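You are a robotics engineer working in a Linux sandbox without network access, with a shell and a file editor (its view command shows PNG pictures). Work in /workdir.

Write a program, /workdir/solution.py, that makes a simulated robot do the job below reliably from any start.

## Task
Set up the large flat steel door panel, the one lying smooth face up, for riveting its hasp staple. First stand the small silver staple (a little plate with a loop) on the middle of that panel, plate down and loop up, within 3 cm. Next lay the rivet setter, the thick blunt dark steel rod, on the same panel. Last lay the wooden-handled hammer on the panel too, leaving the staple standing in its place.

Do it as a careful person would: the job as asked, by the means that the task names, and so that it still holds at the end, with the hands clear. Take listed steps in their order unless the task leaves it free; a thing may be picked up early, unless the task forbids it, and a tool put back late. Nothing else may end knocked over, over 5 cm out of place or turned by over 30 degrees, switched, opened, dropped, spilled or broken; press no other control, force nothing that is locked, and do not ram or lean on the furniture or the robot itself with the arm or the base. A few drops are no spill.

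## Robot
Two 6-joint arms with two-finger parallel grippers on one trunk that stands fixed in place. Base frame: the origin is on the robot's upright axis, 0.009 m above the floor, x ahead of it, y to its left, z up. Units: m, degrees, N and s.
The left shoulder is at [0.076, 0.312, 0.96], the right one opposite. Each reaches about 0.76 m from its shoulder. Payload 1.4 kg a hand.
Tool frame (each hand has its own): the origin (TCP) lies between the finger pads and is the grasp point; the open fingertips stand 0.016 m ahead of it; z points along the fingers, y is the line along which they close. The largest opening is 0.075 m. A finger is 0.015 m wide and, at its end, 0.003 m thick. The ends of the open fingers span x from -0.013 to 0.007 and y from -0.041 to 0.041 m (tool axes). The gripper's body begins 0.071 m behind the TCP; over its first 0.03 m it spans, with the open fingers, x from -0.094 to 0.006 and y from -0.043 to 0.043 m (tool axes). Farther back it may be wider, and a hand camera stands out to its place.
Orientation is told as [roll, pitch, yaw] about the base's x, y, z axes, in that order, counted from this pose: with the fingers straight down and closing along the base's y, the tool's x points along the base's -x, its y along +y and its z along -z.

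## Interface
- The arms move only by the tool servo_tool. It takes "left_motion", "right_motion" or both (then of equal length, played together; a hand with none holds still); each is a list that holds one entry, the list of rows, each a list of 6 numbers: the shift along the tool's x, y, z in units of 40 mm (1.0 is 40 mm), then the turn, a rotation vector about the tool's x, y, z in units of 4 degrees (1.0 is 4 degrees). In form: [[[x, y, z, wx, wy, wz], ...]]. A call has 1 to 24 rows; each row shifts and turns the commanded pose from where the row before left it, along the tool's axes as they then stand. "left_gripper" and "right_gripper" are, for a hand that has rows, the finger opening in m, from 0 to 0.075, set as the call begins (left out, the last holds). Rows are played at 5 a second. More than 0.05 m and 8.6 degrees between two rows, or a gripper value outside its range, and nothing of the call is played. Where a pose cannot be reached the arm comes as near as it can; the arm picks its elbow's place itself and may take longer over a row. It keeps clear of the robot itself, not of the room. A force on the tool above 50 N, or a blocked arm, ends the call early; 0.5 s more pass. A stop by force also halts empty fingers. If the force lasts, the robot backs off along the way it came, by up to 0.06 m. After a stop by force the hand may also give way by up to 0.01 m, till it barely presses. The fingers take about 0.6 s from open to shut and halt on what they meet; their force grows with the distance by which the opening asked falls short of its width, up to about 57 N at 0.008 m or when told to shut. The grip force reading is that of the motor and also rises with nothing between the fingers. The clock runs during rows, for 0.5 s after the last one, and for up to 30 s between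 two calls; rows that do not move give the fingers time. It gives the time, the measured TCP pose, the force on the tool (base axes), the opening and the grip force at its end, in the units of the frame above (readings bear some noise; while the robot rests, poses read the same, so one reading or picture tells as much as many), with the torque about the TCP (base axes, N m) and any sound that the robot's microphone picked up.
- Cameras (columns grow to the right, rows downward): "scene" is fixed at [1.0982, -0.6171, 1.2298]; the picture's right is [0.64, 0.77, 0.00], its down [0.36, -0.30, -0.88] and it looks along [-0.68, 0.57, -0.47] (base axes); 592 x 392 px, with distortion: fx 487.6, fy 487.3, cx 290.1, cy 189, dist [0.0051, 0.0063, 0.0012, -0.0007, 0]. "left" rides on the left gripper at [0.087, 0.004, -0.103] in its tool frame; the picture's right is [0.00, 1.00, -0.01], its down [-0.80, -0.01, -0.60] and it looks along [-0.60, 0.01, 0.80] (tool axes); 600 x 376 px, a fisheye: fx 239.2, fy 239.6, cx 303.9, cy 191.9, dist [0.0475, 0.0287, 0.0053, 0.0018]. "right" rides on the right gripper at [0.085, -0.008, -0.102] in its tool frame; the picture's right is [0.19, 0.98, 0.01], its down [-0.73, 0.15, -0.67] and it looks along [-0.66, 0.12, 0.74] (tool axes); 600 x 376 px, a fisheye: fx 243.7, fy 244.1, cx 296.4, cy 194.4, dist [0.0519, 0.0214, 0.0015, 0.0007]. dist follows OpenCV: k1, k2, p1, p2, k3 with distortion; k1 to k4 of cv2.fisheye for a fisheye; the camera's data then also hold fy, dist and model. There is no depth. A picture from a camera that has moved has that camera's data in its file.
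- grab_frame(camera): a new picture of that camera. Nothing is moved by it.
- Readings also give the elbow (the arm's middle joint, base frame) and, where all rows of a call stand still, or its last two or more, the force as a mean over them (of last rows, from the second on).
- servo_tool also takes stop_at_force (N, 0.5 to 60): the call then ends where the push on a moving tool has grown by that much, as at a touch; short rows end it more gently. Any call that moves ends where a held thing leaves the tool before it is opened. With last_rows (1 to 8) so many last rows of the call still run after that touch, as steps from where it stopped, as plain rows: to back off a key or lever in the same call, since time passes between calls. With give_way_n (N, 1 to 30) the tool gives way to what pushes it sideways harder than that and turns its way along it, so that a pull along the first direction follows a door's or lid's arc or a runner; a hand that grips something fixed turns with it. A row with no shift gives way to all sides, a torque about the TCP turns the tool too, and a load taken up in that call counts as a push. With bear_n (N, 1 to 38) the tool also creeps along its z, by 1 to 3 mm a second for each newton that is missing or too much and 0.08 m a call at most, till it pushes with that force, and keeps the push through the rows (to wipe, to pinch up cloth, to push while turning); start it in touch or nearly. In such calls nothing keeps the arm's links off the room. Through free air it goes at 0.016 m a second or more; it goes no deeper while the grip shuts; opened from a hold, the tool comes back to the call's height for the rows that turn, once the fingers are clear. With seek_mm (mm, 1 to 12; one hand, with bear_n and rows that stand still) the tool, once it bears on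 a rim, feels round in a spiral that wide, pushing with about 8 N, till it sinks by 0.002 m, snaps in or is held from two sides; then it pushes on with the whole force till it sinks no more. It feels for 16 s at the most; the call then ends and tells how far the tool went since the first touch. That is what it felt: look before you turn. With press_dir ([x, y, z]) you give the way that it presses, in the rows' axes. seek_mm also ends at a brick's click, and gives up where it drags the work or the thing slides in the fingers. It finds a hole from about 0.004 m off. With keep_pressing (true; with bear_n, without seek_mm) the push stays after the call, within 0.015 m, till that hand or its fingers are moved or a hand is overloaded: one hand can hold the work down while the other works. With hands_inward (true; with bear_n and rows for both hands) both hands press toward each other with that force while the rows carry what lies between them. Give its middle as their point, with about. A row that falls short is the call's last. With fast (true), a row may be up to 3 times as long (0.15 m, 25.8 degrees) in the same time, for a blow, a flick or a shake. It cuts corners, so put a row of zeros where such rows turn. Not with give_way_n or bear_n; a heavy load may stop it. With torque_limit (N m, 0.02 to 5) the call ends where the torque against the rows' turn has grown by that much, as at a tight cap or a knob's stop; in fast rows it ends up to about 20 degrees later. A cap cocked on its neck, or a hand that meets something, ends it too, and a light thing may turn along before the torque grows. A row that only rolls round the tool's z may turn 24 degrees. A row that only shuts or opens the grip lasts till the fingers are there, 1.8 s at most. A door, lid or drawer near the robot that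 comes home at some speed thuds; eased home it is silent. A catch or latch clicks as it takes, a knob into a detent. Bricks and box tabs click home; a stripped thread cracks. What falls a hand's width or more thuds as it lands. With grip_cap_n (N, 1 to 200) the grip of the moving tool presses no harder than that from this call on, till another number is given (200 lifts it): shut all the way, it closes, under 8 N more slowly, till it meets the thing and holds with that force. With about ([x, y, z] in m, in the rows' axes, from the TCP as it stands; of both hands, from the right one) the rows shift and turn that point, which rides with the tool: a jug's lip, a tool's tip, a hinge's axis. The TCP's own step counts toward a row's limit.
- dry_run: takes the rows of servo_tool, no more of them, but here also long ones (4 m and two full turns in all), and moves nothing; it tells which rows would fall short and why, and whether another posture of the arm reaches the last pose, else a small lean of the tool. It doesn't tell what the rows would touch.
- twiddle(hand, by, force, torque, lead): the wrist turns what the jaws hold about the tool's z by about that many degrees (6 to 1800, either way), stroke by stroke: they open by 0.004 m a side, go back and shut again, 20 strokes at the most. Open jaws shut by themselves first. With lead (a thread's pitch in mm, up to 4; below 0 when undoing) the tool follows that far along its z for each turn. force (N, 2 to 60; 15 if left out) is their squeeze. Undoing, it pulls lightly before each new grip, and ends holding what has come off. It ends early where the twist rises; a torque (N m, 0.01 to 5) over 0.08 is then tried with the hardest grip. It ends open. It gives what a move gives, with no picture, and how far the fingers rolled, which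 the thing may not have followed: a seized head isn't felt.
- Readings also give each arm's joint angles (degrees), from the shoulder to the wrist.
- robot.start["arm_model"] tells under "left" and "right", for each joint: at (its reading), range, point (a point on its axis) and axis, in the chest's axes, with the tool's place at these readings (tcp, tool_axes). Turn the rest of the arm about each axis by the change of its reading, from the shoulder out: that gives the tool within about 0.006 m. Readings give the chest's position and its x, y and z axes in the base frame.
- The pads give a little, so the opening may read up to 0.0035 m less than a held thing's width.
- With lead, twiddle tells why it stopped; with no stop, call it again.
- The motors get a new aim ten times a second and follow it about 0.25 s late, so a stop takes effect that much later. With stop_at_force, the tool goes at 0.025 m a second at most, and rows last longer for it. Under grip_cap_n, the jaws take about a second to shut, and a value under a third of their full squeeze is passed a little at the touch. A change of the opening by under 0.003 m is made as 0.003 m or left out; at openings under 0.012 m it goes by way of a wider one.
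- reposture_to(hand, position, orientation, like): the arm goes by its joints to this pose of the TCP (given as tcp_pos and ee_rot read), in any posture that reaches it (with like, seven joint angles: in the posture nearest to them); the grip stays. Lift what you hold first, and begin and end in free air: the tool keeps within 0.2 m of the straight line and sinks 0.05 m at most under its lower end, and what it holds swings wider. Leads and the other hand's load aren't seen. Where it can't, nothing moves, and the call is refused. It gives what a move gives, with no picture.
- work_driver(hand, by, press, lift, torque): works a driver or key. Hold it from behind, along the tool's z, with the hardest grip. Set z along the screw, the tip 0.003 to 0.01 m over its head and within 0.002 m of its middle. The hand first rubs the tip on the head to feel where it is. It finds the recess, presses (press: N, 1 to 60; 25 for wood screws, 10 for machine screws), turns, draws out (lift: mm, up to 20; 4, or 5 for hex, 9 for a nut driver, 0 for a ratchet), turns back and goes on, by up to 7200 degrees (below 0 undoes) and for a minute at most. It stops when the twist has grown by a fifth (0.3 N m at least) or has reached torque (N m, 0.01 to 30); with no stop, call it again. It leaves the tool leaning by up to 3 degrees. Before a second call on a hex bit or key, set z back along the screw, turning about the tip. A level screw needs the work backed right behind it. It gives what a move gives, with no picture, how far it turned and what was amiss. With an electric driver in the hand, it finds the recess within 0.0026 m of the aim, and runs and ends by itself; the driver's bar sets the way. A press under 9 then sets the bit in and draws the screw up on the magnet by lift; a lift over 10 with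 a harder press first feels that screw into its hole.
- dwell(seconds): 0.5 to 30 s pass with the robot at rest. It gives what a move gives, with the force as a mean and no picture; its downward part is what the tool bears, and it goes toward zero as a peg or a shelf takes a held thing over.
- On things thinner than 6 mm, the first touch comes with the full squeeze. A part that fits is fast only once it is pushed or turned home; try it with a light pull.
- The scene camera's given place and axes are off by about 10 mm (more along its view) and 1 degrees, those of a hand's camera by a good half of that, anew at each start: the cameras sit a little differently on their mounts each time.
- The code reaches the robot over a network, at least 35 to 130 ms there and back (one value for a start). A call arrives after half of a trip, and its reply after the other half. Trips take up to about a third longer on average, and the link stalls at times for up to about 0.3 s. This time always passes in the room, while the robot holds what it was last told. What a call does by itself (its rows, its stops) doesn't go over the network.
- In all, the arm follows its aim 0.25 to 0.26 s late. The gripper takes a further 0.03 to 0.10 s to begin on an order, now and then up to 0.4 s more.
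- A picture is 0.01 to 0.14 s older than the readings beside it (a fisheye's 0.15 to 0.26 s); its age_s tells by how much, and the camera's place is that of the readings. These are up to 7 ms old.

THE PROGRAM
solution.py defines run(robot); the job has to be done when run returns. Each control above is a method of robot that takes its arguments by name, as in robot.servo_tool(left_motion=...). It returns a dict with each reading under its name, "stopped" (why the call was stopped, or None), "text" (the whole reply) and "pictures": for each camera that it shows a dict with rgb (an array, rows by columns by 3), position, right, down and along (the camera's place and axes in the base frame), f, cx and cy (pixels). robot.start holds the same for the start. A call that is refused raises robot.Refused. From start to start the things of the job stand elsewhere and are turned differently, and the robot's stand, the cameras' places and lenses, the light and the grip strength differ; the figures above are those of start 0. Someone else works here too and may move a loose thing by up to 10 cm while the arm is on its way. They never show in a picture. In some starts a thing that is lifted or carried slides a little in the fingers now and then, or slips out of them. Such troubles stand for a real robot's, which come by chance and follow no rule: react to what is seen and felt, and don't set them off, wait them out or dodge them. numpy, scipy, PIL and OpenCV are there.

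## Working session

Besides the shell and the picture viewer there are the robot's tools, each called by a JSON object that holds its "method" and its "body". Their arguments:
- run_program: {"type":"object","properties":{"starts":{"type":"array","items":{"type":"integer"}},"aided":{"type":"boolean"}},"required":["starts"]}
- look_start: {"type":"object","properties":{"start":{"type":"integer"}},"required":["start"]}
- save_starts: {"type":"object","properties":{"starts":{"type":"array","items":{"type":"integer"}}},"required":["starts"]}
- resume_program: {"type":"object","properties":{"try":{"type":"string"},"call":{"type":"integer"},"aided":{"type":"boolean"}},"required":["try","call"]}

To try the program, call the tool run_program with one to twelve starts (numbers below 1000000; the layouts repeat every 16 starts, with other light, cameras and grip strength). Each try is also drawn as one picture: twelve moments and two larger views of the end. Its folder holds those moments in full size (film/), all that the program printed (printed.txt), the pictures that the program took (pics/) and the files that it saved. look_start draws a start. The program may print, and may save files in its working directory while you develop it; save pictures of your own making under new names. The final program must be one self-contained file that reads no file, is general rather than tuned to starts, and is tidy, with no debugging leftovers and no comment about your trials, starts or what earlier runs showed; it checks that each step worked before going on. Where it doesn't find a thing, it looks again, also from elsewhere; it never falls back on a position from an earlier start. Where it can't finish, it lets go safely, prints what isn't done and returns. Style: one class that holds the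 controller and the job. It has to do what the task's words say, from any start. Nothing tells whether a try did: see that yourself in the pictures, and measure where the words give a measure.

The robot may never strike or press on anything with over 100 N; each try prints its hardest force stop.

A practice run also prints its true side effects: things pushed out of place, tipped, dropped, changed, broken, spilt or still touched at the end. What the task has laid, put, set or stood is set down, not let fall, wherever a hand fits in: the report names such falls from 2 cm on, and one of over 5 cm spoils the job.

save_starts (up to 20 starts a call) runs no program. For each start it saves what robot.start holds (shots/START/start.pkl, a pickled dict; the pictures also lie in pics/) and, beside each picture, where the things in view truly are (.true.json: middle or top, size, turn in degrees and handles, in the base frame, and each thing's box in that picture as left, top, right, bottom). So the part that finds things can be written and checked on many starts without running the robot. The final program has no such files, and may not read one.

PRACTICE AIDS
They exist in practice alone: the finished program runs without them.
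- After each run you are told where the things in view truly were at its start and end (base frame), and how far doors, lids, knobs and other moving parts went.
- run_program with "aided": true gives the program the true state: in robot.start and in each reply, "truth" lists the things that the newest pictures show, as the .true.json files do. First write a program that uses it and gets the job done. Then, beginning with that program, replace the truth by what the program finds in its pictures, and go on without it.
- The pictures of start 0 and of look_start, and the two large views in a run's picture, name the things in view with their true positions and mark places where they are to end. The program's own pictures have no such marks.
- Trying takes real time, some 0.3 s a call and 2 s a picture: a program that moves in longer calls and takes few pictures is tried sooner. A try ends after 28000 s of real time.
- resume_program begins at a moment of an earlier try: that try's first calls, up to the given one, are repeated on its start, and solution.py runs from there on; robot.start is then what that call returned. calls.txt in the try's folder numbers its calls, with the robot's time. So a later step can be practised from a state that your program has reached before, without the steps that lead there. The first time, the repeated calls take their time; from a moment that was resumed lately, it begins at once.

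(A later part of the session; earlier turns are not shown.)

{"method": "run_program", "body": {"starts": [224,225,226,227,228,229,230,231,232,233,234,235]}}

```text
start 224: the program ran to its end; ended at 197 s after 129 calls; force stops 0; side effects: none; picture: runs/020_start224/film.png
truly, at the start (base frame, m): hasp staple middle [0.474, 0.322, 0.723], turned -60.0 degrees; steel cabinet door panel middle [0.539, 0.013, 0.728], turned -90.0 degrees; rivet snap middle [0.577, 0.332, 0.727], turned -90.0 degrees; ball-pein hammer middle [0.475, -0.412, 0.724], turned 4.0 degrees
truly, at the end (base frame, m): hasp staple middle [0.54, 0.018, 0.753], turned -120.0 degrees; steel cabinet door panel middle [0.539, 0.013, 0.728], turned -90.0 degrees; rivet snap middle [0.566, 0.173, 0.756], turned -80.0 degrees; ball-pein hammer middle [0.532, -0.096, 0.754], turned -30.0 degrees; old punched disc middle [0.542, 0.364, 0.714], turned -11.0 degrees; black hinge middle [0.516, -0.57, 0.721], turned -50.0 degrees; old punched disc middle [0.541, 0.327, 0.714], turned -110.0 degrees; hinge leaf middle [0.522, -0.565, 0.717], turned to -58.5 degrees (shut 0.0, open -180.0); hinge leaf middle [0.534, -0.555, 0.719], turned to 0.0 degrees (shut 0.0, open -180.0); old punched disc middle [0.549, 0.32, 0.714], turned -57.0 degrees; black hinge middle [0.536, -0.556, 0.717], turned -139.0 degrees; hinge leaf middle [0.55, -0.546, 0.719], turned to 0.0 degrees (shut 0.0, open -180.0); black hinge middle [0.552, -0.547, 0.717], turned -137.0 degrees; black hinge middle [0.564, -0.533, 0.719], turned -148.0 degrees; hinge leaf middle [0.561, -0.554, 0.723], turned to 0.0 degrees (shut 0.0, open -180.0); black hinge middle [0.563, -0.552, 0.721], turned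 -35.0 degrees
truly, parts that move: hinge leaf turns from 0 (shut) to -180 (open) degrees: 0 at the start, 0 to 0 on the way, 0 at the end; hinge leaf turns from 0 (shut) to -180 (open) degrees: -87 at the start, -87 to -87 on the way, -87 at the end; hinge leaf turns from 0 (shut) to -180 (open) degrees: 0 at the start, 0 to 0 on the way, 0 at the end; hinge leaf turns from 0 (shut) to -180 (open) degrees: 0 at the start, 0 to 0 on the way, 0 at the end; hinge leaf turns from 0 (shut) to -180 (open) degrees: -58.5 at the start, -58.5 to -58.5 on the way, -58.5 at the end; hinge leaf turns from 0 (shut) to -180 (open) degrees: 0 at the start, 0 to 0 on the way, 0 at the end; hinge leaf turns from 0 (shut) to -180 (open) degrees: -16.6 at the start, -16.6 to -16.6 on the way, -16.6 at the end; hinge leaf turns from 0 (shut) to -180 (open) degrees: 0 at the start, 0 to 0 on the way, 0 at the end

start 225: the program ran to its end; ended at 205 s after 136 calls; force stops 0; side effects: none; picture: runs/020_start225/film.png
truly, at the start (base frame, m): hasp staple middle [0.395, 0.29, 0.758], turned -41.0 degrees; steel cabinet door panel middle [0.539, 0.014, 0.763], turned -86.0 degrees; rivet snap middle [0.555, 0.342, 0.762], turned -86.0 degrees; ball-pein hammer middle [0.513, -0.389, 0.76], turned 75.0 degrees; punched disc middle [0.545, 0.376, 0.748], turned -74.0 degrees; old punched disc middle [0.595, 0.317, 0.748], turned -128.0 degrees; punched disc middle [0.56, 0.388, 0.748], turned -91.0 degrees
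truly, at the end (base frame, m): hasp staple middle [0.543, 0.018, 0.788], turned -120.0 degrees; steel cabinet door panel middle [0.539, 0.013, 0.763], turned -86.0 degrees; rivet snap middle [0.557, 0.181, 0.792], turned -92.0 degrees; ball-pein hammer middle [0.536, -0.136, 0.79], turned 32.0 degrees; old punched disc middle [0.534, 0.378, 0.748], turned -30.0 degrees; punched disc middle [0.545, 0.376, 0.748], turned -74.0 degrees; old punched disc middle [0.538, 0.345, 0.748], turned -37.0 degrees; punched disc middle [0.56, 0.388, 0.748], turned -91.0 degrees; punched disc middle [0.57, 0.377, 0.748], turned -34.0 degrees; old punched disc middle [0.552, 0.304, 0.748], turned 14.0 degrees; old punched disc middle [0.582, 0.422, 0.748], turned -17.0 degrees; punched disc middle [0.587, 0.405, 0.748], turned -55.0 degrees; old punched disc middle [0.586, 0.382, 0.748], turned -49.0 degrees; punched disc middle [0.588, 0.395, 0.748], turned -44.0 degrees; punched disc middle [0.589, 0.435, 0.748], turned -48.0 degrees; old punched disc middle [0.591, 0.415, 0.748], turned -45.0 degrees
truly, parts that move: hinge leaf turns from 0 (shut) to -180 (open) degrees: 0 at the start, 0 to 0 on the way, 0 at the end; hinge leaf turns from 0 (shut) to -180 (open) degrees: -58.5 at the start, -58.5 to -58.5 on the way, -58.5 at the end; hinge leaf turns from 0 (shut) to -180 (open) degrees: 0 at the start, 0 to 0 on the way, 0 at the end; hinge leaf turns from 0 (shut) to -180 (open) degrees: -87.3 at the start, -87.3 to -87.3 on the way, -87.3 at the end; hinge leaf turns from 0 (shut) to -180 (open) degrees: 0 at the start, 0 to 0 on the way, 0 at the end; hinge leaf turns from 0 (shut) to -180 (open) degrees: 0 at the start, 0 to 0 on the way, 0 at the end; hinge leaf turns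 from 0 (shut) to -180 (open) degrees: -16.2 at the start, -16.2 to -16.2 on the way, -16.2 at the end; hinge leaf turns from 0 (shut) to -180 (open) degrees: 0 at the start, 0 to 0 on the way, 0 at the end

start 226: the program ran to its end; ended at 205 s after 130 calls; force stops 0; side effects: none; picture: runs/020_start226/film.png
truly, at the start (base frame, m): hasp staple middle [0.462, 0.46, 0.758], turned 67.0 degrees; steel cabinet door panel middle [0.501, 0.069, 0.763], turned -86.0 degrees; rivet snap middle [0.516, 0.399, 0.762], turned -86.0 degrees; ball-pein hammer middle [0.446, -0.291, 0.759], turned -15.0 degrees; old punched disc middle [0.527, 0.448, 0.748], turned -53.0 degrees; punched disc middle [0.526, 0.418, 0.748], turned -119.0 degrees; old punched disc middle [0.543, 0.48, 0.748], turned -17.0 degrees; old punched disc middle [0.549, 0.51, 0.748], turned -48.0 degrees; punched disc middle [0.549, 0.493, 0.748], turned -47.0 degrees; punched disc middle [0.548, 0.463, 0.748], turned -55.0 degrees; old punched disc middle [0.551, 0.473, 0.748], turned -44.0 degrees; punched disc middle [0.548, 0.452, 0.748], turned -43.0 degrees; punched disc middle [0.546, 0.426, 0.748], turned -16.0 degrees; small tin middle [0.356, 0.834, 0.776], turned -86.0 degrees; punched disc middle [0.557, 0.504, 0.748], turned 3.0 degrees; old punched disc middle [0.559, 0.489, 0.748], turned -40.0 degrees
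truly, at the end (base frame, m): hasp staple middle [0.5, 0.074, 0.788], turned 62.0 degrees; steel cabinet door panel middle [0.501, 0.069, 0.763], turned -86.0 degrees; rivet snap middle [0.525, 0.237, 0.792], turned -90.0 degrees; ball-pein hammer middle [0.501, -0.042, 0.79], turned -26.0 degrees; old punched disc middle [0.5, 0.39, 0.748], turned 3.0 degrees; punched disc middle [0.5, 0.378, 0.748], turned 50.0 degrees; punched disc middle [0.514, 0.371, 0.748], turned -54.0 degrees; punched disc middle [0.526, 0.418, 0.748], turned -119.0 degrees; old punched disc middle [0.527, 0.448, 0.748], turned -53.0 degrees; old punched disc middle [0.532, 0.354, 0.748], turned 23.0 degrees; black hinge middle [0.522, -0.532, 0.756], turned -47.0 degrees; punched disc middle [0.539, 0.374, 0.748], turned -88.0 degrees; punched disc middle [0.546, 0.426, 0.748], turned -16.0 degrees; old punched disc middle [0.546, 0.439, 0.748], turned -49.0 degrees; old punched disc middle [0.543, 0.48, 0.748], turned -17.0 degrees; hinge leaf middle [0.529, -0.526, 0.752], turned to -58.8 degrees (shut 0.0, open -180.0)
truly, parts that move: hinge leaf turns from 0 (shut) to -180 (open) degrees: -86.8 at the start, -86.8 to -86.8 on the way, -86.8 at the end; hinge leaf turns from 0 (shut) to -180 (open) degrees: 0 at the start, 0 to 0 on the way, 0 at the end; hinge leaf turns from 0 (shut) to -180 (open) degrees: 0 at the start, 0 to 0 on the way, 0 at the end; hinge leaf turns from 0 (shut) to -180 (open) degrees: -17.1 at the start, -17.1 to -17.1 on the way, -17.1 at the end; hinge leaf turns from 0 (shut) to -180 (open) degrees: 0 at the start, 0 to 0 on the way, 0 at the end; hinge leaf turns from 0 (shut) to -180 (open) degrees: 0 at the start, 0 to 0 on the way, 0 at the end;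 hinge leaf turns from 0 (shut) to -180 (open) degrees: -14.4 at the start, -14.4 to -14.3 on the way, -14.3 at the end; hinge leaf turns from 0 (shut) to -180 (open) degrees: -58.8 at the start, -58.8 to -58.8 on the way, -58.8 at the end

start 227: the program ran to its end; ended at 232 s after 158 calls; force stops 2, the hardest at 55 N; side effects: none; picture: runs/020_start227/film.png
truly, at the start (base frame, m): hasp staple middle [0.321, 0.468, 0.766], turned -63.0 degrees; steel cabinet door panel middle [0.485, 0.043, 0.771], turned -86.0 degrees; rivet snap middle [0.503, 0.378, 0.77], turned -86.0 degrees; ball-pein hammer middle [0.425, -0.335, 0.767], turned -8.0 degrees; punched disc middle [0.583, 0.399, 0.756], turned -10.0 degrees; old punched disc middle [0.582, 0.41, 0.756], turned -53.0 degrees; punched disc middle [0.57, 0.436, 0.756], turned -62.0 degrees; punched disc middle [0.581, 0.437, 0.756], turned 123.0 degrees; punched disc middle [0.633, 0.402, 0.756], turned -42.0 degrees; old punched disc middle [0.631, 0.418, 0.756], turned -106.0 degrees; punched disc middle [0.647, 0.395, 0.756], turned -36.0 degrees; punched disc middle [0.649, 0.416, 0.756], turned -39.0 degrees
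truly, at the end (base frame, m): hasp staple middle [0.486, 0.043, 0.797], turned -121.0 degrees; steel cabinet door panel middle [0.485, 0.043, 0.771], turned -86.0 degrees; rivet snap middle [0.514, 0.209, 0.801], turned -91.0 degrees; ball-pein hammer middle [0.488, -0.065, 0.799], turned -25.0 degrees; old punched disc middle [0.49, 0.361, 0.756], turned 33.0 degrees; punched disc middle [0.515, 0.418, 0.756], turned -77.0 degrees; punched disc middle [0.514, 0.359, 0.756], turned -64.0 degrees; old punched disc middle [0.507, 0.331, 0.756], turned -47.0 degrees; old punched disc middle [0.532, 0.406, 0.756], turned -6.0 degrees; old punched disc middle [0.531, 0.461, 0.756], turned -17.0 degrees; old punched disc middle [0.535, 0.42, 0.756], turned -50.0 degrees; old punched disc middle [0.524, 0.345, 0.756], turned -84.0 degrees; punched disc middle [0.537, 0.433, 0.756], turned -44.0 degrees; punched disc middle [0.536, 0.443, 0.756], turned -56.0 degrees; old punched disc middle [0.539, 0.453, 0.756], turned -45.0 degrees; punched disc middle [0.537, 0.475, 0.756], turned -48.0 degrees
truly, parts that move: left drawer slides from 0 (shut) to 320 (open) mm: 0 at the start, 0 to 0 on the way, 0 at the end; hinge leaf turns from 0 (shut) to -180 (open) degrees: 0 at the start, 0 to 0 on the way, 0 at the end; hinge leaf turns from 0 (shut) to -180 (open) degrees: 0 at the start, 0 to 0 on the way, 0 at the end; hinge leaf turns from 0 (shut) to -180 (open) degrees: -58.2 at the start, -58.2 to -58.2 on the way, -58.2 at the end; hinge leaf turns from 0 (shut) to -180 (open) degrees: -87.1 at the start, -87.1 to -87.1 on the way, -87.1 at the end; hinge leaf turns from 0 (shut) to -180 (open) degrees: 0 at the start, 0 to 0 on the way, 0 at the end; hinge leaf turns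 from 0 (shut) to -180 (open) degrees: -17.1 at the start, -17.1 to -17.1 on the way, -17.1 at the end; hinge leaf turns from 0 (shut) to -180 (open) degrees: 0 at the start, 0 to 0 on the way, 0 at the end

start 228: the program ran to its end; ended at 294 s after 191 calls; force stops 1, the hardest at 52 N; side effects: none; picture: runs/020_start228/film.png
truly, at the start (base frame, m): hasp staple middle [0.352, 0.37, 0.751], turned -35.0 degrees; steel cabinet door panel middle [0.495, 0.003, 0.756], turned -83.0 degrees; rivet snap middle [0.494, 0.331, 0.755], turned -83.0 degrees; ball-pein hammer middle [0.452, -0.324, 0.753], turned -7.0 degrees; left drawer middle [0.445, 0.39, 0.561], slid to 0.0374 (shut 0.0, open 0.313)
truly, at the end (base frame, m): hasp staple middle [0.493, -0.001, 0.782], turned -124.0 degrees; steel cabinet door panel middle [0.495, 0.003, 0.756], turned -83.0 degrees; rivet snap middle [0.499, 0.166, 0.786], turned -87.0 degrees; ball-pein hammer middle [0.479, -0.099, 0.784], turned -25.0 degrees; old punched disc middle [0.475, 0.364, 0.742], turned -70.0 degrees; punched disc middle [0.484, 0.38, 0.742], turned -23.0 degrees; old punched disc middle [0.462, 0.309, 0.742], turned -62.0 degrees; old punched disc middle [0.496, 0.411, 0.742], turned -40.0 degrees; old punched disc middle [0.517, 0.413, 0.742], turned -14.0 degrees; punched disc middle [0.523, 0.427, 0.742], turned -45.0 degrees; old punched disc middle [0.522, 0.443, 0.742], turned 135.0 degrees; punched disc middle [0.523, 0.396, 0.742], turned -52.0 degrees; old punched disc middle [0.526, 0.406, 0.742], turned -42.0 degrees; punched disc middle [0.524, 0.386, 0.742], turned -41.0 degrees; old punched disc middle [0.523, 0.373, 0.742], turned -46.0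 degrees; punched disc middle [0.53, 0.437, 0.742], turned 5.0 degrees
truly, parts that move: left drawer slides from 0 (shut) to 313 (open) mm: 37.4 at the start, 37.4 to 37.4 on the way, 37.4 at the end; hinge leaf turns from 0 (shut) to -180 (open) degrees: 0 at the start, 0 to 0 on the way, 0 at the end; hinge leaf turns from 0 (shut) to -180 (open) degrees: 0 at the start, 0 to 0 on the way, 0 at the end; hinge leaf turns from 0 (shut) to -180 (open) degrees: -58.8 at the start, -58.8 to -58.8 on the way, -58.8 at the end; hinge leaf turns from 0 (shut) to -180 (open) degrees: -86.9 at the start, -86.9 to -86.9 on the way, -86.9 at the end; hinge leaf turns from 0 (shut) to -180 (open) degrees: 0 at the start, 0 to 0 on the way, 0 at the end; hinge leaf turns from 0 (shut) to -180 (open) degrees: -18.3 at the start, -18.3 to -18.3 on the way, -18.3 at the end; hinge leaf turns from 0 (shut) to -180 (open) degrees: 0 at the start, 0 to 0 on the way, 0 at the end

start 229: the program ran to its end; ended at 217 s after 136 calls; force stops 0; side effects: none; picture: runs/020_start229/film.png
truly, at the start (base frame, m): hasp staple middle [0.514, 0.408, 0.809], turned 96.0 degrees; steel cabinet door panel middle [0.532, -0.075, 0.814], turned -102.0 degrees; rivet snap middle [0.604, 0.307, 0.813], turned -91.0 degrees; ball-pein hammer middle [0.477, -0.495, 0.81], turned 17.0 degrees; punched disc middle [0.597, 0.368, 0.798], turned 25.0 degrees; small tin middle [0.471, 0.792, 0.829], turned -91.0 degrees
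truly, at the end (base frame, m): 
truly, parts that move: hinge leaf turns from 0 (shut) to -180 (open) degrees: 0 at the start, 0 to 0 on the way, 0 at the end; hinge leaf turns from 0 (shut) to -180 (open) degrees: -13.9 at the start, -13.9 to -13.9 on the way, -13.9 at the end; hinge leaf turns from 0 (shut) to -180 (open) degrees: -86.9 at the start, -86.9 to -86.9 on the way, -86.9 at the end; hinge leaf turns from 0 (shut) to -180 (open) degrees: 0 at the start, 0 to 0 on the way, 0 at the end; hinge leaf turns from 0 (shut) to -180 (open) degrees: 0 at the start, 0 to 0 on the way, 0 at the end; hinge leaf turns from 0 (shut) to -180 (open) degrees: 0 at the start, 0 to 0 on the way, 0 at the end; hinge leaf turns from 0 (shut) to -180 (open) degrees: -18.9 at the start, -18.9 to -18.9 on the way, -18.9 at the end; hinge leaf turns from 0 (shut) to -180 (open) degrees: 0 at the start, 0 to 0 on the way, 0 at the end

start 230: the program ran to its end; ended at 336 s after 206 calls; force stops 0; side effects: none; picture: runs/020_start230/film.png
truly, at the start (base frame, m): hasp staple middle [0.492, 0.263, 0.837], turned 174.0 degrees; steel cabinet door panel middle [0.652, -0.042, 0.843], turned -85.0 degrees; rivet snap middle [0.665, 0.319, 0.841], turned -85.0 degrees; ball-pein hammer middle [0.598, -0.436, 0.839], turned 11.0 degrees; tape measure middle [0.526, 0.275, 0.638], turned -85.0 degrees; punched disc middle [0.71, 0.369, 0.826], turned 110.0 degrees; left drawer middle [0.6, 0.385, 0.627], slid to 0.0551 (shut 0.0, open 0.345); old punched disc middle [0.701, 0.442, 0.826], turned 133.0 degrees; old punched disc middle [0.713, 0.419, 0.826], turned -40.0 degrees; punched disc middle [0.734, 0.359, 0.826], turned -14.0 degrees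; old punched disc middle [0.727, 0.39, 0.826], turned -46.0 degrees; punched disc middle [0.751, 0.343, 0.826], turned 171.0 degrees; old punched disc middle [0.751, 0.354, 0.826], turned -52.0 degrees; punched disc middle [0.749, 0.384, 0.826], turned 123.0 degrees; old punched disc middle [0.764, 0.312, 0.826], turned -43.0 degrees; pliers middle [0.521, 0.514, 0.613], turned -77.0 degrees
truly, at the end (base frame, m): 
truly, parts that move: left drawer slides from 0 (shut) to 345 (open) mm: 55.1 at the start, 55.1 to 55.1 on the way, 55.1 at the end; hinge leaf turns from 0 (shut) to -180 (open) degrees: 0 at the start, 0 to 0 on the way, 0 at the end; hinge leaf turns from 0 (shut) to -180 (open) degrees: 0 at the start, 0 to 0 on the way, 0 at the end; hinge leaf turns from 0 (shut) to -180 (open) degrees: -86 at the start, -86 to -86 on the way, -86 at the end; hinge leaf turns from 0 (shut) to -180 (open) degrees: 0 at the start, 0 to 0 on the way, 0 at the end; hinge leaf turns from 0 (shut) to -180 (open) degrees: -57.9 at the start, -57.9 to -57.9 on the way, -57.9 at the end; hinge leaf turns from 0 (shut) to -180 (open) degrees: 0 at the start, 0 to 0 on the way, 0 at the end; hinge leaf turns from 0 (shut) to -180 (open) degrees: -53.9 at the start, -53.9 to -53.9 on the way, -53.9 at the end

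start 231: the program ran to its end; ended at 203 s after 129 calls; force stops 0; side effects: none; picture: runs/020_start231/film.png
truly, at the start (base frame, m): hasp staple middle [0.417, 0.46, 0.771], turned -25.0 degrees; steel cabinet door panel middle [0.528, 0.039, 0.777], turned -84.0 degrees; rivet snap middle [0.531, 0.375, 0.775], turned -84.0 degrees; ball-pein hammer middle [0.385, -0.327, 0.77], turned 7.0 degrees; small tin middle [0.352, 0.813, 0.79], turned -84.0 degrees; steel backing bar middle [0.571, 0.627, 0.774], turned -84.0 degrees
truly, at the end (base frame, m): hasp staple middle [0.531, 0.042, 0.802], turned -118.0 degrees; steel cabinet door panel middle [0.528, 0.039, 0.777], turned -84.0 degrees; rivet snap middle [0.549, 0.208, 0.806], turned -88.0 degrees; ball-pein hammer middle [0.45, -0.02, 0.804], turned -68.0 degrees; old punched disc middle [0.511, 0.353, 0.761], turned 39.0 degrees; punched disc middle [0.538, 0.436, 0.761], turned 32.0 degrees; old punched disc middle [0.536, 0.377, 0.761], turned -68.0 degrees; old punched disc middle [0.538, 0.34, 0.761], turned -1.0 degrees; old punched disc middle [0.555, 0.459, 0.761], turned -15.0 degrees; old punched disc middle [0.561, 0.418, 0.761], turned -47.0 degrees; punched disc middle [0.561, 0.442, 0.761], turned -53.0 degrees; punched disc middle [0.562, 0.431, 0.761], turned -41.0 degrees; old punched disc middle [0.564, 0.452, 0.761], turned -42.0 degrees; punched disc middle [0.561, 0.473, 0.761], turned -45.0 degrees; old punched disc middle [0.56, 0.49, 0.761], turned -46.0 degrees; old punched disc middle [0.569, 0.392, 0.761], turned -4.0 degrees
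truly, parts that move: left drawer slides from 0 (shut) to 321 (open) mm: 0 at the start, 0 to 0 on the way, 0 at the end; hinge leaf turns from 0 (shut) to -180 (open) degrees: 0 at the start, 0 to 0 on the way, 0 at the end; hinge leaf turns from 0 (shut) to -180 (open) degrees: 0 at the start, 0 to 0 on the way, 0 at the end; hinge leaf turns from 0 (shut) to -180 (open) degrees: -58.7 at the start, -58.7 to -58.7 on the way, -58.7 at the end; hinge leaf turns from 0 (shut) to -180 (open) degrees: -87 at the start, -87 to -87 on the way, -87 at the end; hinge leaf turns from 0 (shut) to -180 (open) degrees: 0 at the start, 0 to 0 on the way, 0 at the end; hinge leaf turns from 0 (shut) to -180 (open) degrees: 0 at the start, 0 to 0 on the way, 0 at the end; hinge leaf turns from 0 (shut) to -180 (open) degrees: -17.5 at the start, -17.5 to -17.5 on the way, -17.5 at the end

start 232: the program ran to its end; ended at 212 s after 131 calls; force stops 0; side effects: none; picture: runs/020_start232/film.png
truly, at the start (base frame, m): hasp staple middle [0.443, 0.355, 0.863], turned 149.0 degrees; steel cabinet door panel middle [0.486, -0.08, 0.869], turned -98.0 degrees; rivet snap middle [0.597, 0.267, 0.867], turned -97.0 degrees; ball-pein hammer middle [0.391, -0.533, 0.865], turned 12.0 degrees; small tin middle [0.515, 0.785, 0.884], turned -97.0 degrees; black hinge middle [0.465, -0.732, 0.859], turned -153.0 degrees; black hinge middle [0.477, -0.731, 0.853], turned -156.0 degrees; black hinge middle [0.537, -0.712, 0.855], turned -153.0 degrees; hinge leaf middle [0.538, -0.714, 0.853], turned to 0.0 degrees (shut 0.0, open -180.0); hinge leaf middle [0.517, -0.725, 0.858], turned to 0.0 degrees (shut 0.0, open -180.0); hinge leaf middle [0.48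, -0.738, 0.864], turned to -86.8 degrees (shut 0.0, open -180.0); black hinge middle [0.52, -0.726, 0.856], turned -119.0 degrees; sheet offcut middle [0.571, -0.702, 0.857], turned -105.0 degrees; black hinge middle [0.405, -0.768, 0.861], turned -58.0 degrees; hinge leaf middle [0.547, -0.73, 0.859], turned to -20.5 degrees (shut 0.0, open -180.0); steel backing bar middle [0.705, 0.529, 0.865], turned -97.0 degrees
truly, at the end (base frame, m): hasp staple middle [0.49, -0.081, 0.898], turned 49.0 degrees; steel cabinet door panel middle [0.486, -0.08, 0.869], turned -98.0 degrees; rivet snap middle [0.566, 0.095, 0.902], turned -101.0 degrees; ball-pein hammer middle [0.452, -0.24, 0.9], turned 21.0 degrees; old punched disc middle [0.586, 0.292, 0.852], turned -90.0 degrees; punched disc middle [0.607, 0.295, 0.852], turned 0.0 degrees; old punched disc middle [0.625, 0.332, 0.852], turned -81.0 degrees; punched disc middle [0.585, 0.236, 0.852], turned 5.0 degrees; black hinge middle [0.465, -0.732, 0.859], turned -153.0 degrees; hinge leaf middle [0.428, -0.754, 0.859], turned to 0.0 degrees (shut 0.0, open -180.0); hinge leaf middle [0.466, -0.734, 0.856], turned to 0.0 degrees (shut 0.0, open -180.0); hinge leaf middle [0.447, -0.746, 0.859], turned to 0.0 degrees (shut 0.0, open -180.0); black hinge middle [0.429, -0.755, 0.856], turned -147.0 degrees; hinge leaf middle [0.413, -0.763, 0.856], turned to -58.3 degrees (shut 0.0, open -180.0); black hinge middle [0.449, -0.748, 0.856], turned -145.0 degrees; black hinge middle [0.405, -0.768, 0.861], turned -58.0 degrees
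truly, parts that move: hinge leaf turns from 0 (shut) to -180 (open) degrees: 0 at the start, 0 to 0 on the way, 0 at the end; hinge leaf turns from 0 (shut) to -180 (open) degrees: 0 at the start, 0 to 0 on the way, 0 at the end; hinge leaf turns from 0 (shut) to -180 (open) degrees: -86.8 at the start, -86.8 to -86.8 on the way, -86.8 at the end; hinge leaf turns from 0 (shut) to -180 (open) degrees: -20.5 at the start, -20.5 to -20.5 on the way, -20.5 at the end; hinge leaf turns from 0 (shut) to -180 (open) degrees: 0 at the start, 0 to 0 on the way, 0 at the end; hinge leaf turns from 0 (shut) to -180 (open) degrees: 0 at the start, 0 to 0 on the way, 0 at the end; hinge leaf turns from 0 (shut) to -180 (open) degrees: 0 at the start, 0 to 0 on the way, 0 at the end; hinge leaf turns from 0 (shut) to -180 (open) degrees: 0 at the start, 0 to 0 on the way, 0 at the end

start 233: the program ran to its end; ended at 227 s after 146 calls; force stops 0; side effects: none; picture: runs/020_start233/film.png
truly, at the start (base frame, m): hasp staple middle [0.472, 0.289, 0.828], turned 124.0 degrees; steel cabinet door panel middle [0.483, -0.075, 0.834], turned -97.0 degrees; rivet snap middle [0.568, 0.276, 0.832], turned -97.0 degrees; ball-pein hammer middle [0.36, -0.445, 0.83], turned -22.0 degrees
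truly, at the end (base frame, m): hasp staple middle [0.488, -0.074, 0.862], turned 49.0 degrees; steel cabinet door panel middle [0.483, -0.075, 0.834], turned -97.0 degrees; rivet snap middle [0.516, 0.105, 0.866], turned -97.0 degrees; ball-pein hammer middle [0.451, -0.187, 0.864], turned -38.0 degrees; punched disc middle [0.554, 0.318, 0.818], turned 36.0 degrees; black hinge middle [0.439, -0.691, 0.824], turned -153.0 degrees; old punched disc middle [0.561, 0.288, 0.818], turned -76.0 degrees; hinge leaf middle [0.403, -0.712, 0.824], turned to 0.0 degrees (shut 0.0, open -180.0); hinge leaf middle [0.422, -0.704, 0.824], turned to 0.0 degrees (shut 0.0, open -180.0); punched disc middle [0.573, 0.305, 0.818], turned -46.0 degrees; black hinge middle [0.405, -0.714, 0.822], turned -147.0 degrees; black hinge middle [0.424, -0.706, 0.822], turned -145.0 degrees; black hinge middle [0.381, -0.726, 0.826], turned -58.0 degrees; hinge leaf middle [0.389, -0.721, 0.822], turned to -58.2 degrees (shut 0.0, open -180.0); black hinge middle [0.451, -0.691, 0.818], turned -157.0 degrees; hinge leaf middle [0.454, -0.698, 0.828], turned to -87.2 degrees (shut 0.0, open -180.0)
truly, parts that move: hinge leaf turns from 0 (shut) to -180 (open) degrees: 0 at the start, 0 to 0 on the way, 0 at the end; hinge leaf turns from 0 (shut) to -180 (open) degrees: 0 at the start, 0 to 0 on the way, 0 at the end; hinge leaf turns from 0 (shut) to -180 (open) degrees: -19.5 at the start, -19.5 to -19.5 on the way, -19.5 at the end; hinge leaf turns from 0 (shut) to -180 (open) degrees: 0 at the start, 0 to 0 on the way, 0 at the end; hinge leaf turns from 0 (shut) to -180 (open) degrees: 0 at the start, 0 to 0 on the way, 0 at the end; hinge leaf turns from 0 (shut) to -180 (open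) degrees: 0 at the start, 0 to 0 on the way, 0 at the end; hinge leaf turns from 0 (shut) to -180 (open) degrees: -87.2 at the start, -87.2 to -87.2 on the way, -87.2 at the end; hinge leaf turns from 0 (shut) to -180 (open) degrees: 0 at the start, 0 to 0 on the way, 0 at the end

start 234: the program ran to its end; ended at 197 s after 132 calls; force stops 0; side effects: none; picture: runs/020_start234/film.png
truly, at the start (base frame, m): hasp staple middle [0.434, 0.3, 0.844], turned -72.0 degrees; steel cabinet door panel middle [0.551, 0.007, 0.85], turned 4.0 degrees; rivet snap middle [0.541, 0.351, 0.849], turned -86.0 degrees; ball-pein hammer middle [0.455, -0.435, 0.846], turned 6.0 degrees; punched disc middle [0.64, 0.385, 0.834], turned -17.0 degrees; punched disc middle [0.683, 0.377, 0.834], turned -42.0 degrees; left drawer middle [0.532, 0.423, 0.633], slid to 0.0 (shut 0.0, open 0.349); punched disc middle [0.698, 0.369, 0.834], turned -36.0 degrees; punched disc middle [0.7, 0.392, 0.834], turned -39.0 degrees; steel backing bar middle [0.598, 0.623, 0.847], turned -86.0 degrees; black hinge middle [0.593, -0.635, 0.841], turned -148.0 degrees; black hinge middle [0.602, -0.633, 0.834], turned -148.0 degrees; hinge leaf middle [0.595, -0.638, 0.837], turned to -14.5 degrees (shut 0.0, open -180.0); hinge leaf middle [0.578, -0.652, 0.845], turned to 0.0 degrees (shut 0.0, open -180.0); hinge leaf middle [0.559, -0.662, 0.842], turned to 0.0 degrees (shut 0.0, open -180.0); black hinge middle [0.58, -0.653, 0.843], turned -134.0 degrees
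truly, at the end (base frame, m): hasp staple middle [0.55, 0.012, 0.878], turned -120.0 degrees; steel cabinet door panel middle [0.551, 0.007, 0.85], turned 4.0 degrees; rivet snap middle [0.429, 0.094, 0.883], turned -90.0 degrees; ball-pein hammer middle [0.497, -0.091, 0.88], turned 4.0 degrees; old punched disc middle [0.539, 0.373, 0.834], turned -39.0 degrees; punched disc middle [0.532, 0.319, 0.834], turned -29.0 degrees; old punched disc middle [0.565, 0.379, 0.834], turned 49.0 degrees; old punched disc middle [0.547, 0.296, 0.834], turned -31.0 degrees; old punched disc middle [0.573, 0.381, 0.834], turned -6.0 degrees; old punched disc middle [0.576, 0.396, 0.834], turned -50.0 degrees; punched disc middle [0.578, 0.422, 0.834], turned -56.0 degrees; punched disc middle [0.578, 0.411, 0.834], turned -44.0 degrees; old punched disc middle [0.581, 0.433, 0.834], turned -45.0 degrees; punched disc middle [0.581, 0.384, 0.834], turned -112.0 degrees; punched disc middle [0.587, 0.401, 0.834], turned -71.0 degrees; old punched disc middle [0.592, 0.423, 0.834], turned -4.0 degrees
truly, parts that move: left drawer slides from 0 (shut) to 349 (open) mm: 0 at the start, 0 to 0 on the way, 0 at the end; hinge leaf turns from 0 (shut) to -180 (open) degrees: -14.5 at the start, -14.5 to -14.5 on the way, -14.5 at the end; hinge leaf turns from 0 (shut) to -180 (open) degrees: 0 at the start, 0 to 0 on the way, 0 at the end; hinge leaf turns from 0 (shut) to -180 (open) degrees: 0 at the start, 0 to 0 on the way, 0 at the end; hinge leaf turns from 0 (shut) to -180 (open) degrees: -86.8 at the start, -86.8 to -86.8 on the way, -86.8 at the end; hinge leaf turns from 0 (shut) to -180 (open) degrees: 0 at the start, 0 to 0 on the way, 0 at the end; hinge leaf turns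 from 0 (shut) to -180 (open) degrees: -17.9 at the start, -17.9 to -17.9 on the way, -17.9 at the end; hinge leaf turns from 0 (shut) to -180 (open) degrees: -58.8 at the start, -58.8 to -58.8 on the way, -58.8 at the end

start 235: the program ran to its end; ended at 206 s after 132 calls; force stops 0; side effects: none; picture: runs/020_start235/film.png
truly, at the start (base frame, m): hasp staple middle [0.457, 0.44, 0.83], turned 7.0 degrees; steel cabinet door panel middle [0.51, -0.021, 0.836], turned -88.0 degrees; rivet snap middle [0.537, 0.338, 0.834], turned -88.0 degrees; ball-pein hammer middle [0.44, -0.439, 0.831], turned 20.0 degrees; punched disc middle [0.623, 0.358, 0.819], turned -11.0 degrees
truly, at the end (base frame, m): 
truly, parts that move: hinge leaf turns from 0 (shut) to -180 (open) degrees: 0 at the start, 0 to 0 on the way, 0 at the end; hinge leaf turns from 0 (shut) to -180 (open) degrees: 0 at the start, 0 to 0 on the way, 0 at the end; hinge leaf turns from 0 (shut) to -180 (open) degrees: -14.4 at the start, -14.4 to -14.4 on the way, -14.4 at the end; hinge leaf turns from 0 (shut) to -180 (open) degrees: -86.8 at the start, -86.8 to -86.8 on the way, -86.8 at the end; hinge leaf turns from 0 (shut) to -180 (open) degrees: 0 at the start, 0 to 0 on the way, 0 at the end; hinge leaf turns from 0 (shut) to -180 (open) degrees: -58.8 at the start, -58.8 to -58.8 on the way, -58.8 at the end; hinge leaf turns from 0 (shut) to -180 (open) degrees: 0 at the start, 0 to 0 on the way, 0 at the end; hinge leaf turns from 0 (shut) to -180 (open) degrees: -18.4 at the start, -18.4 to -18.4 on the way, -18.4 at the end
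```

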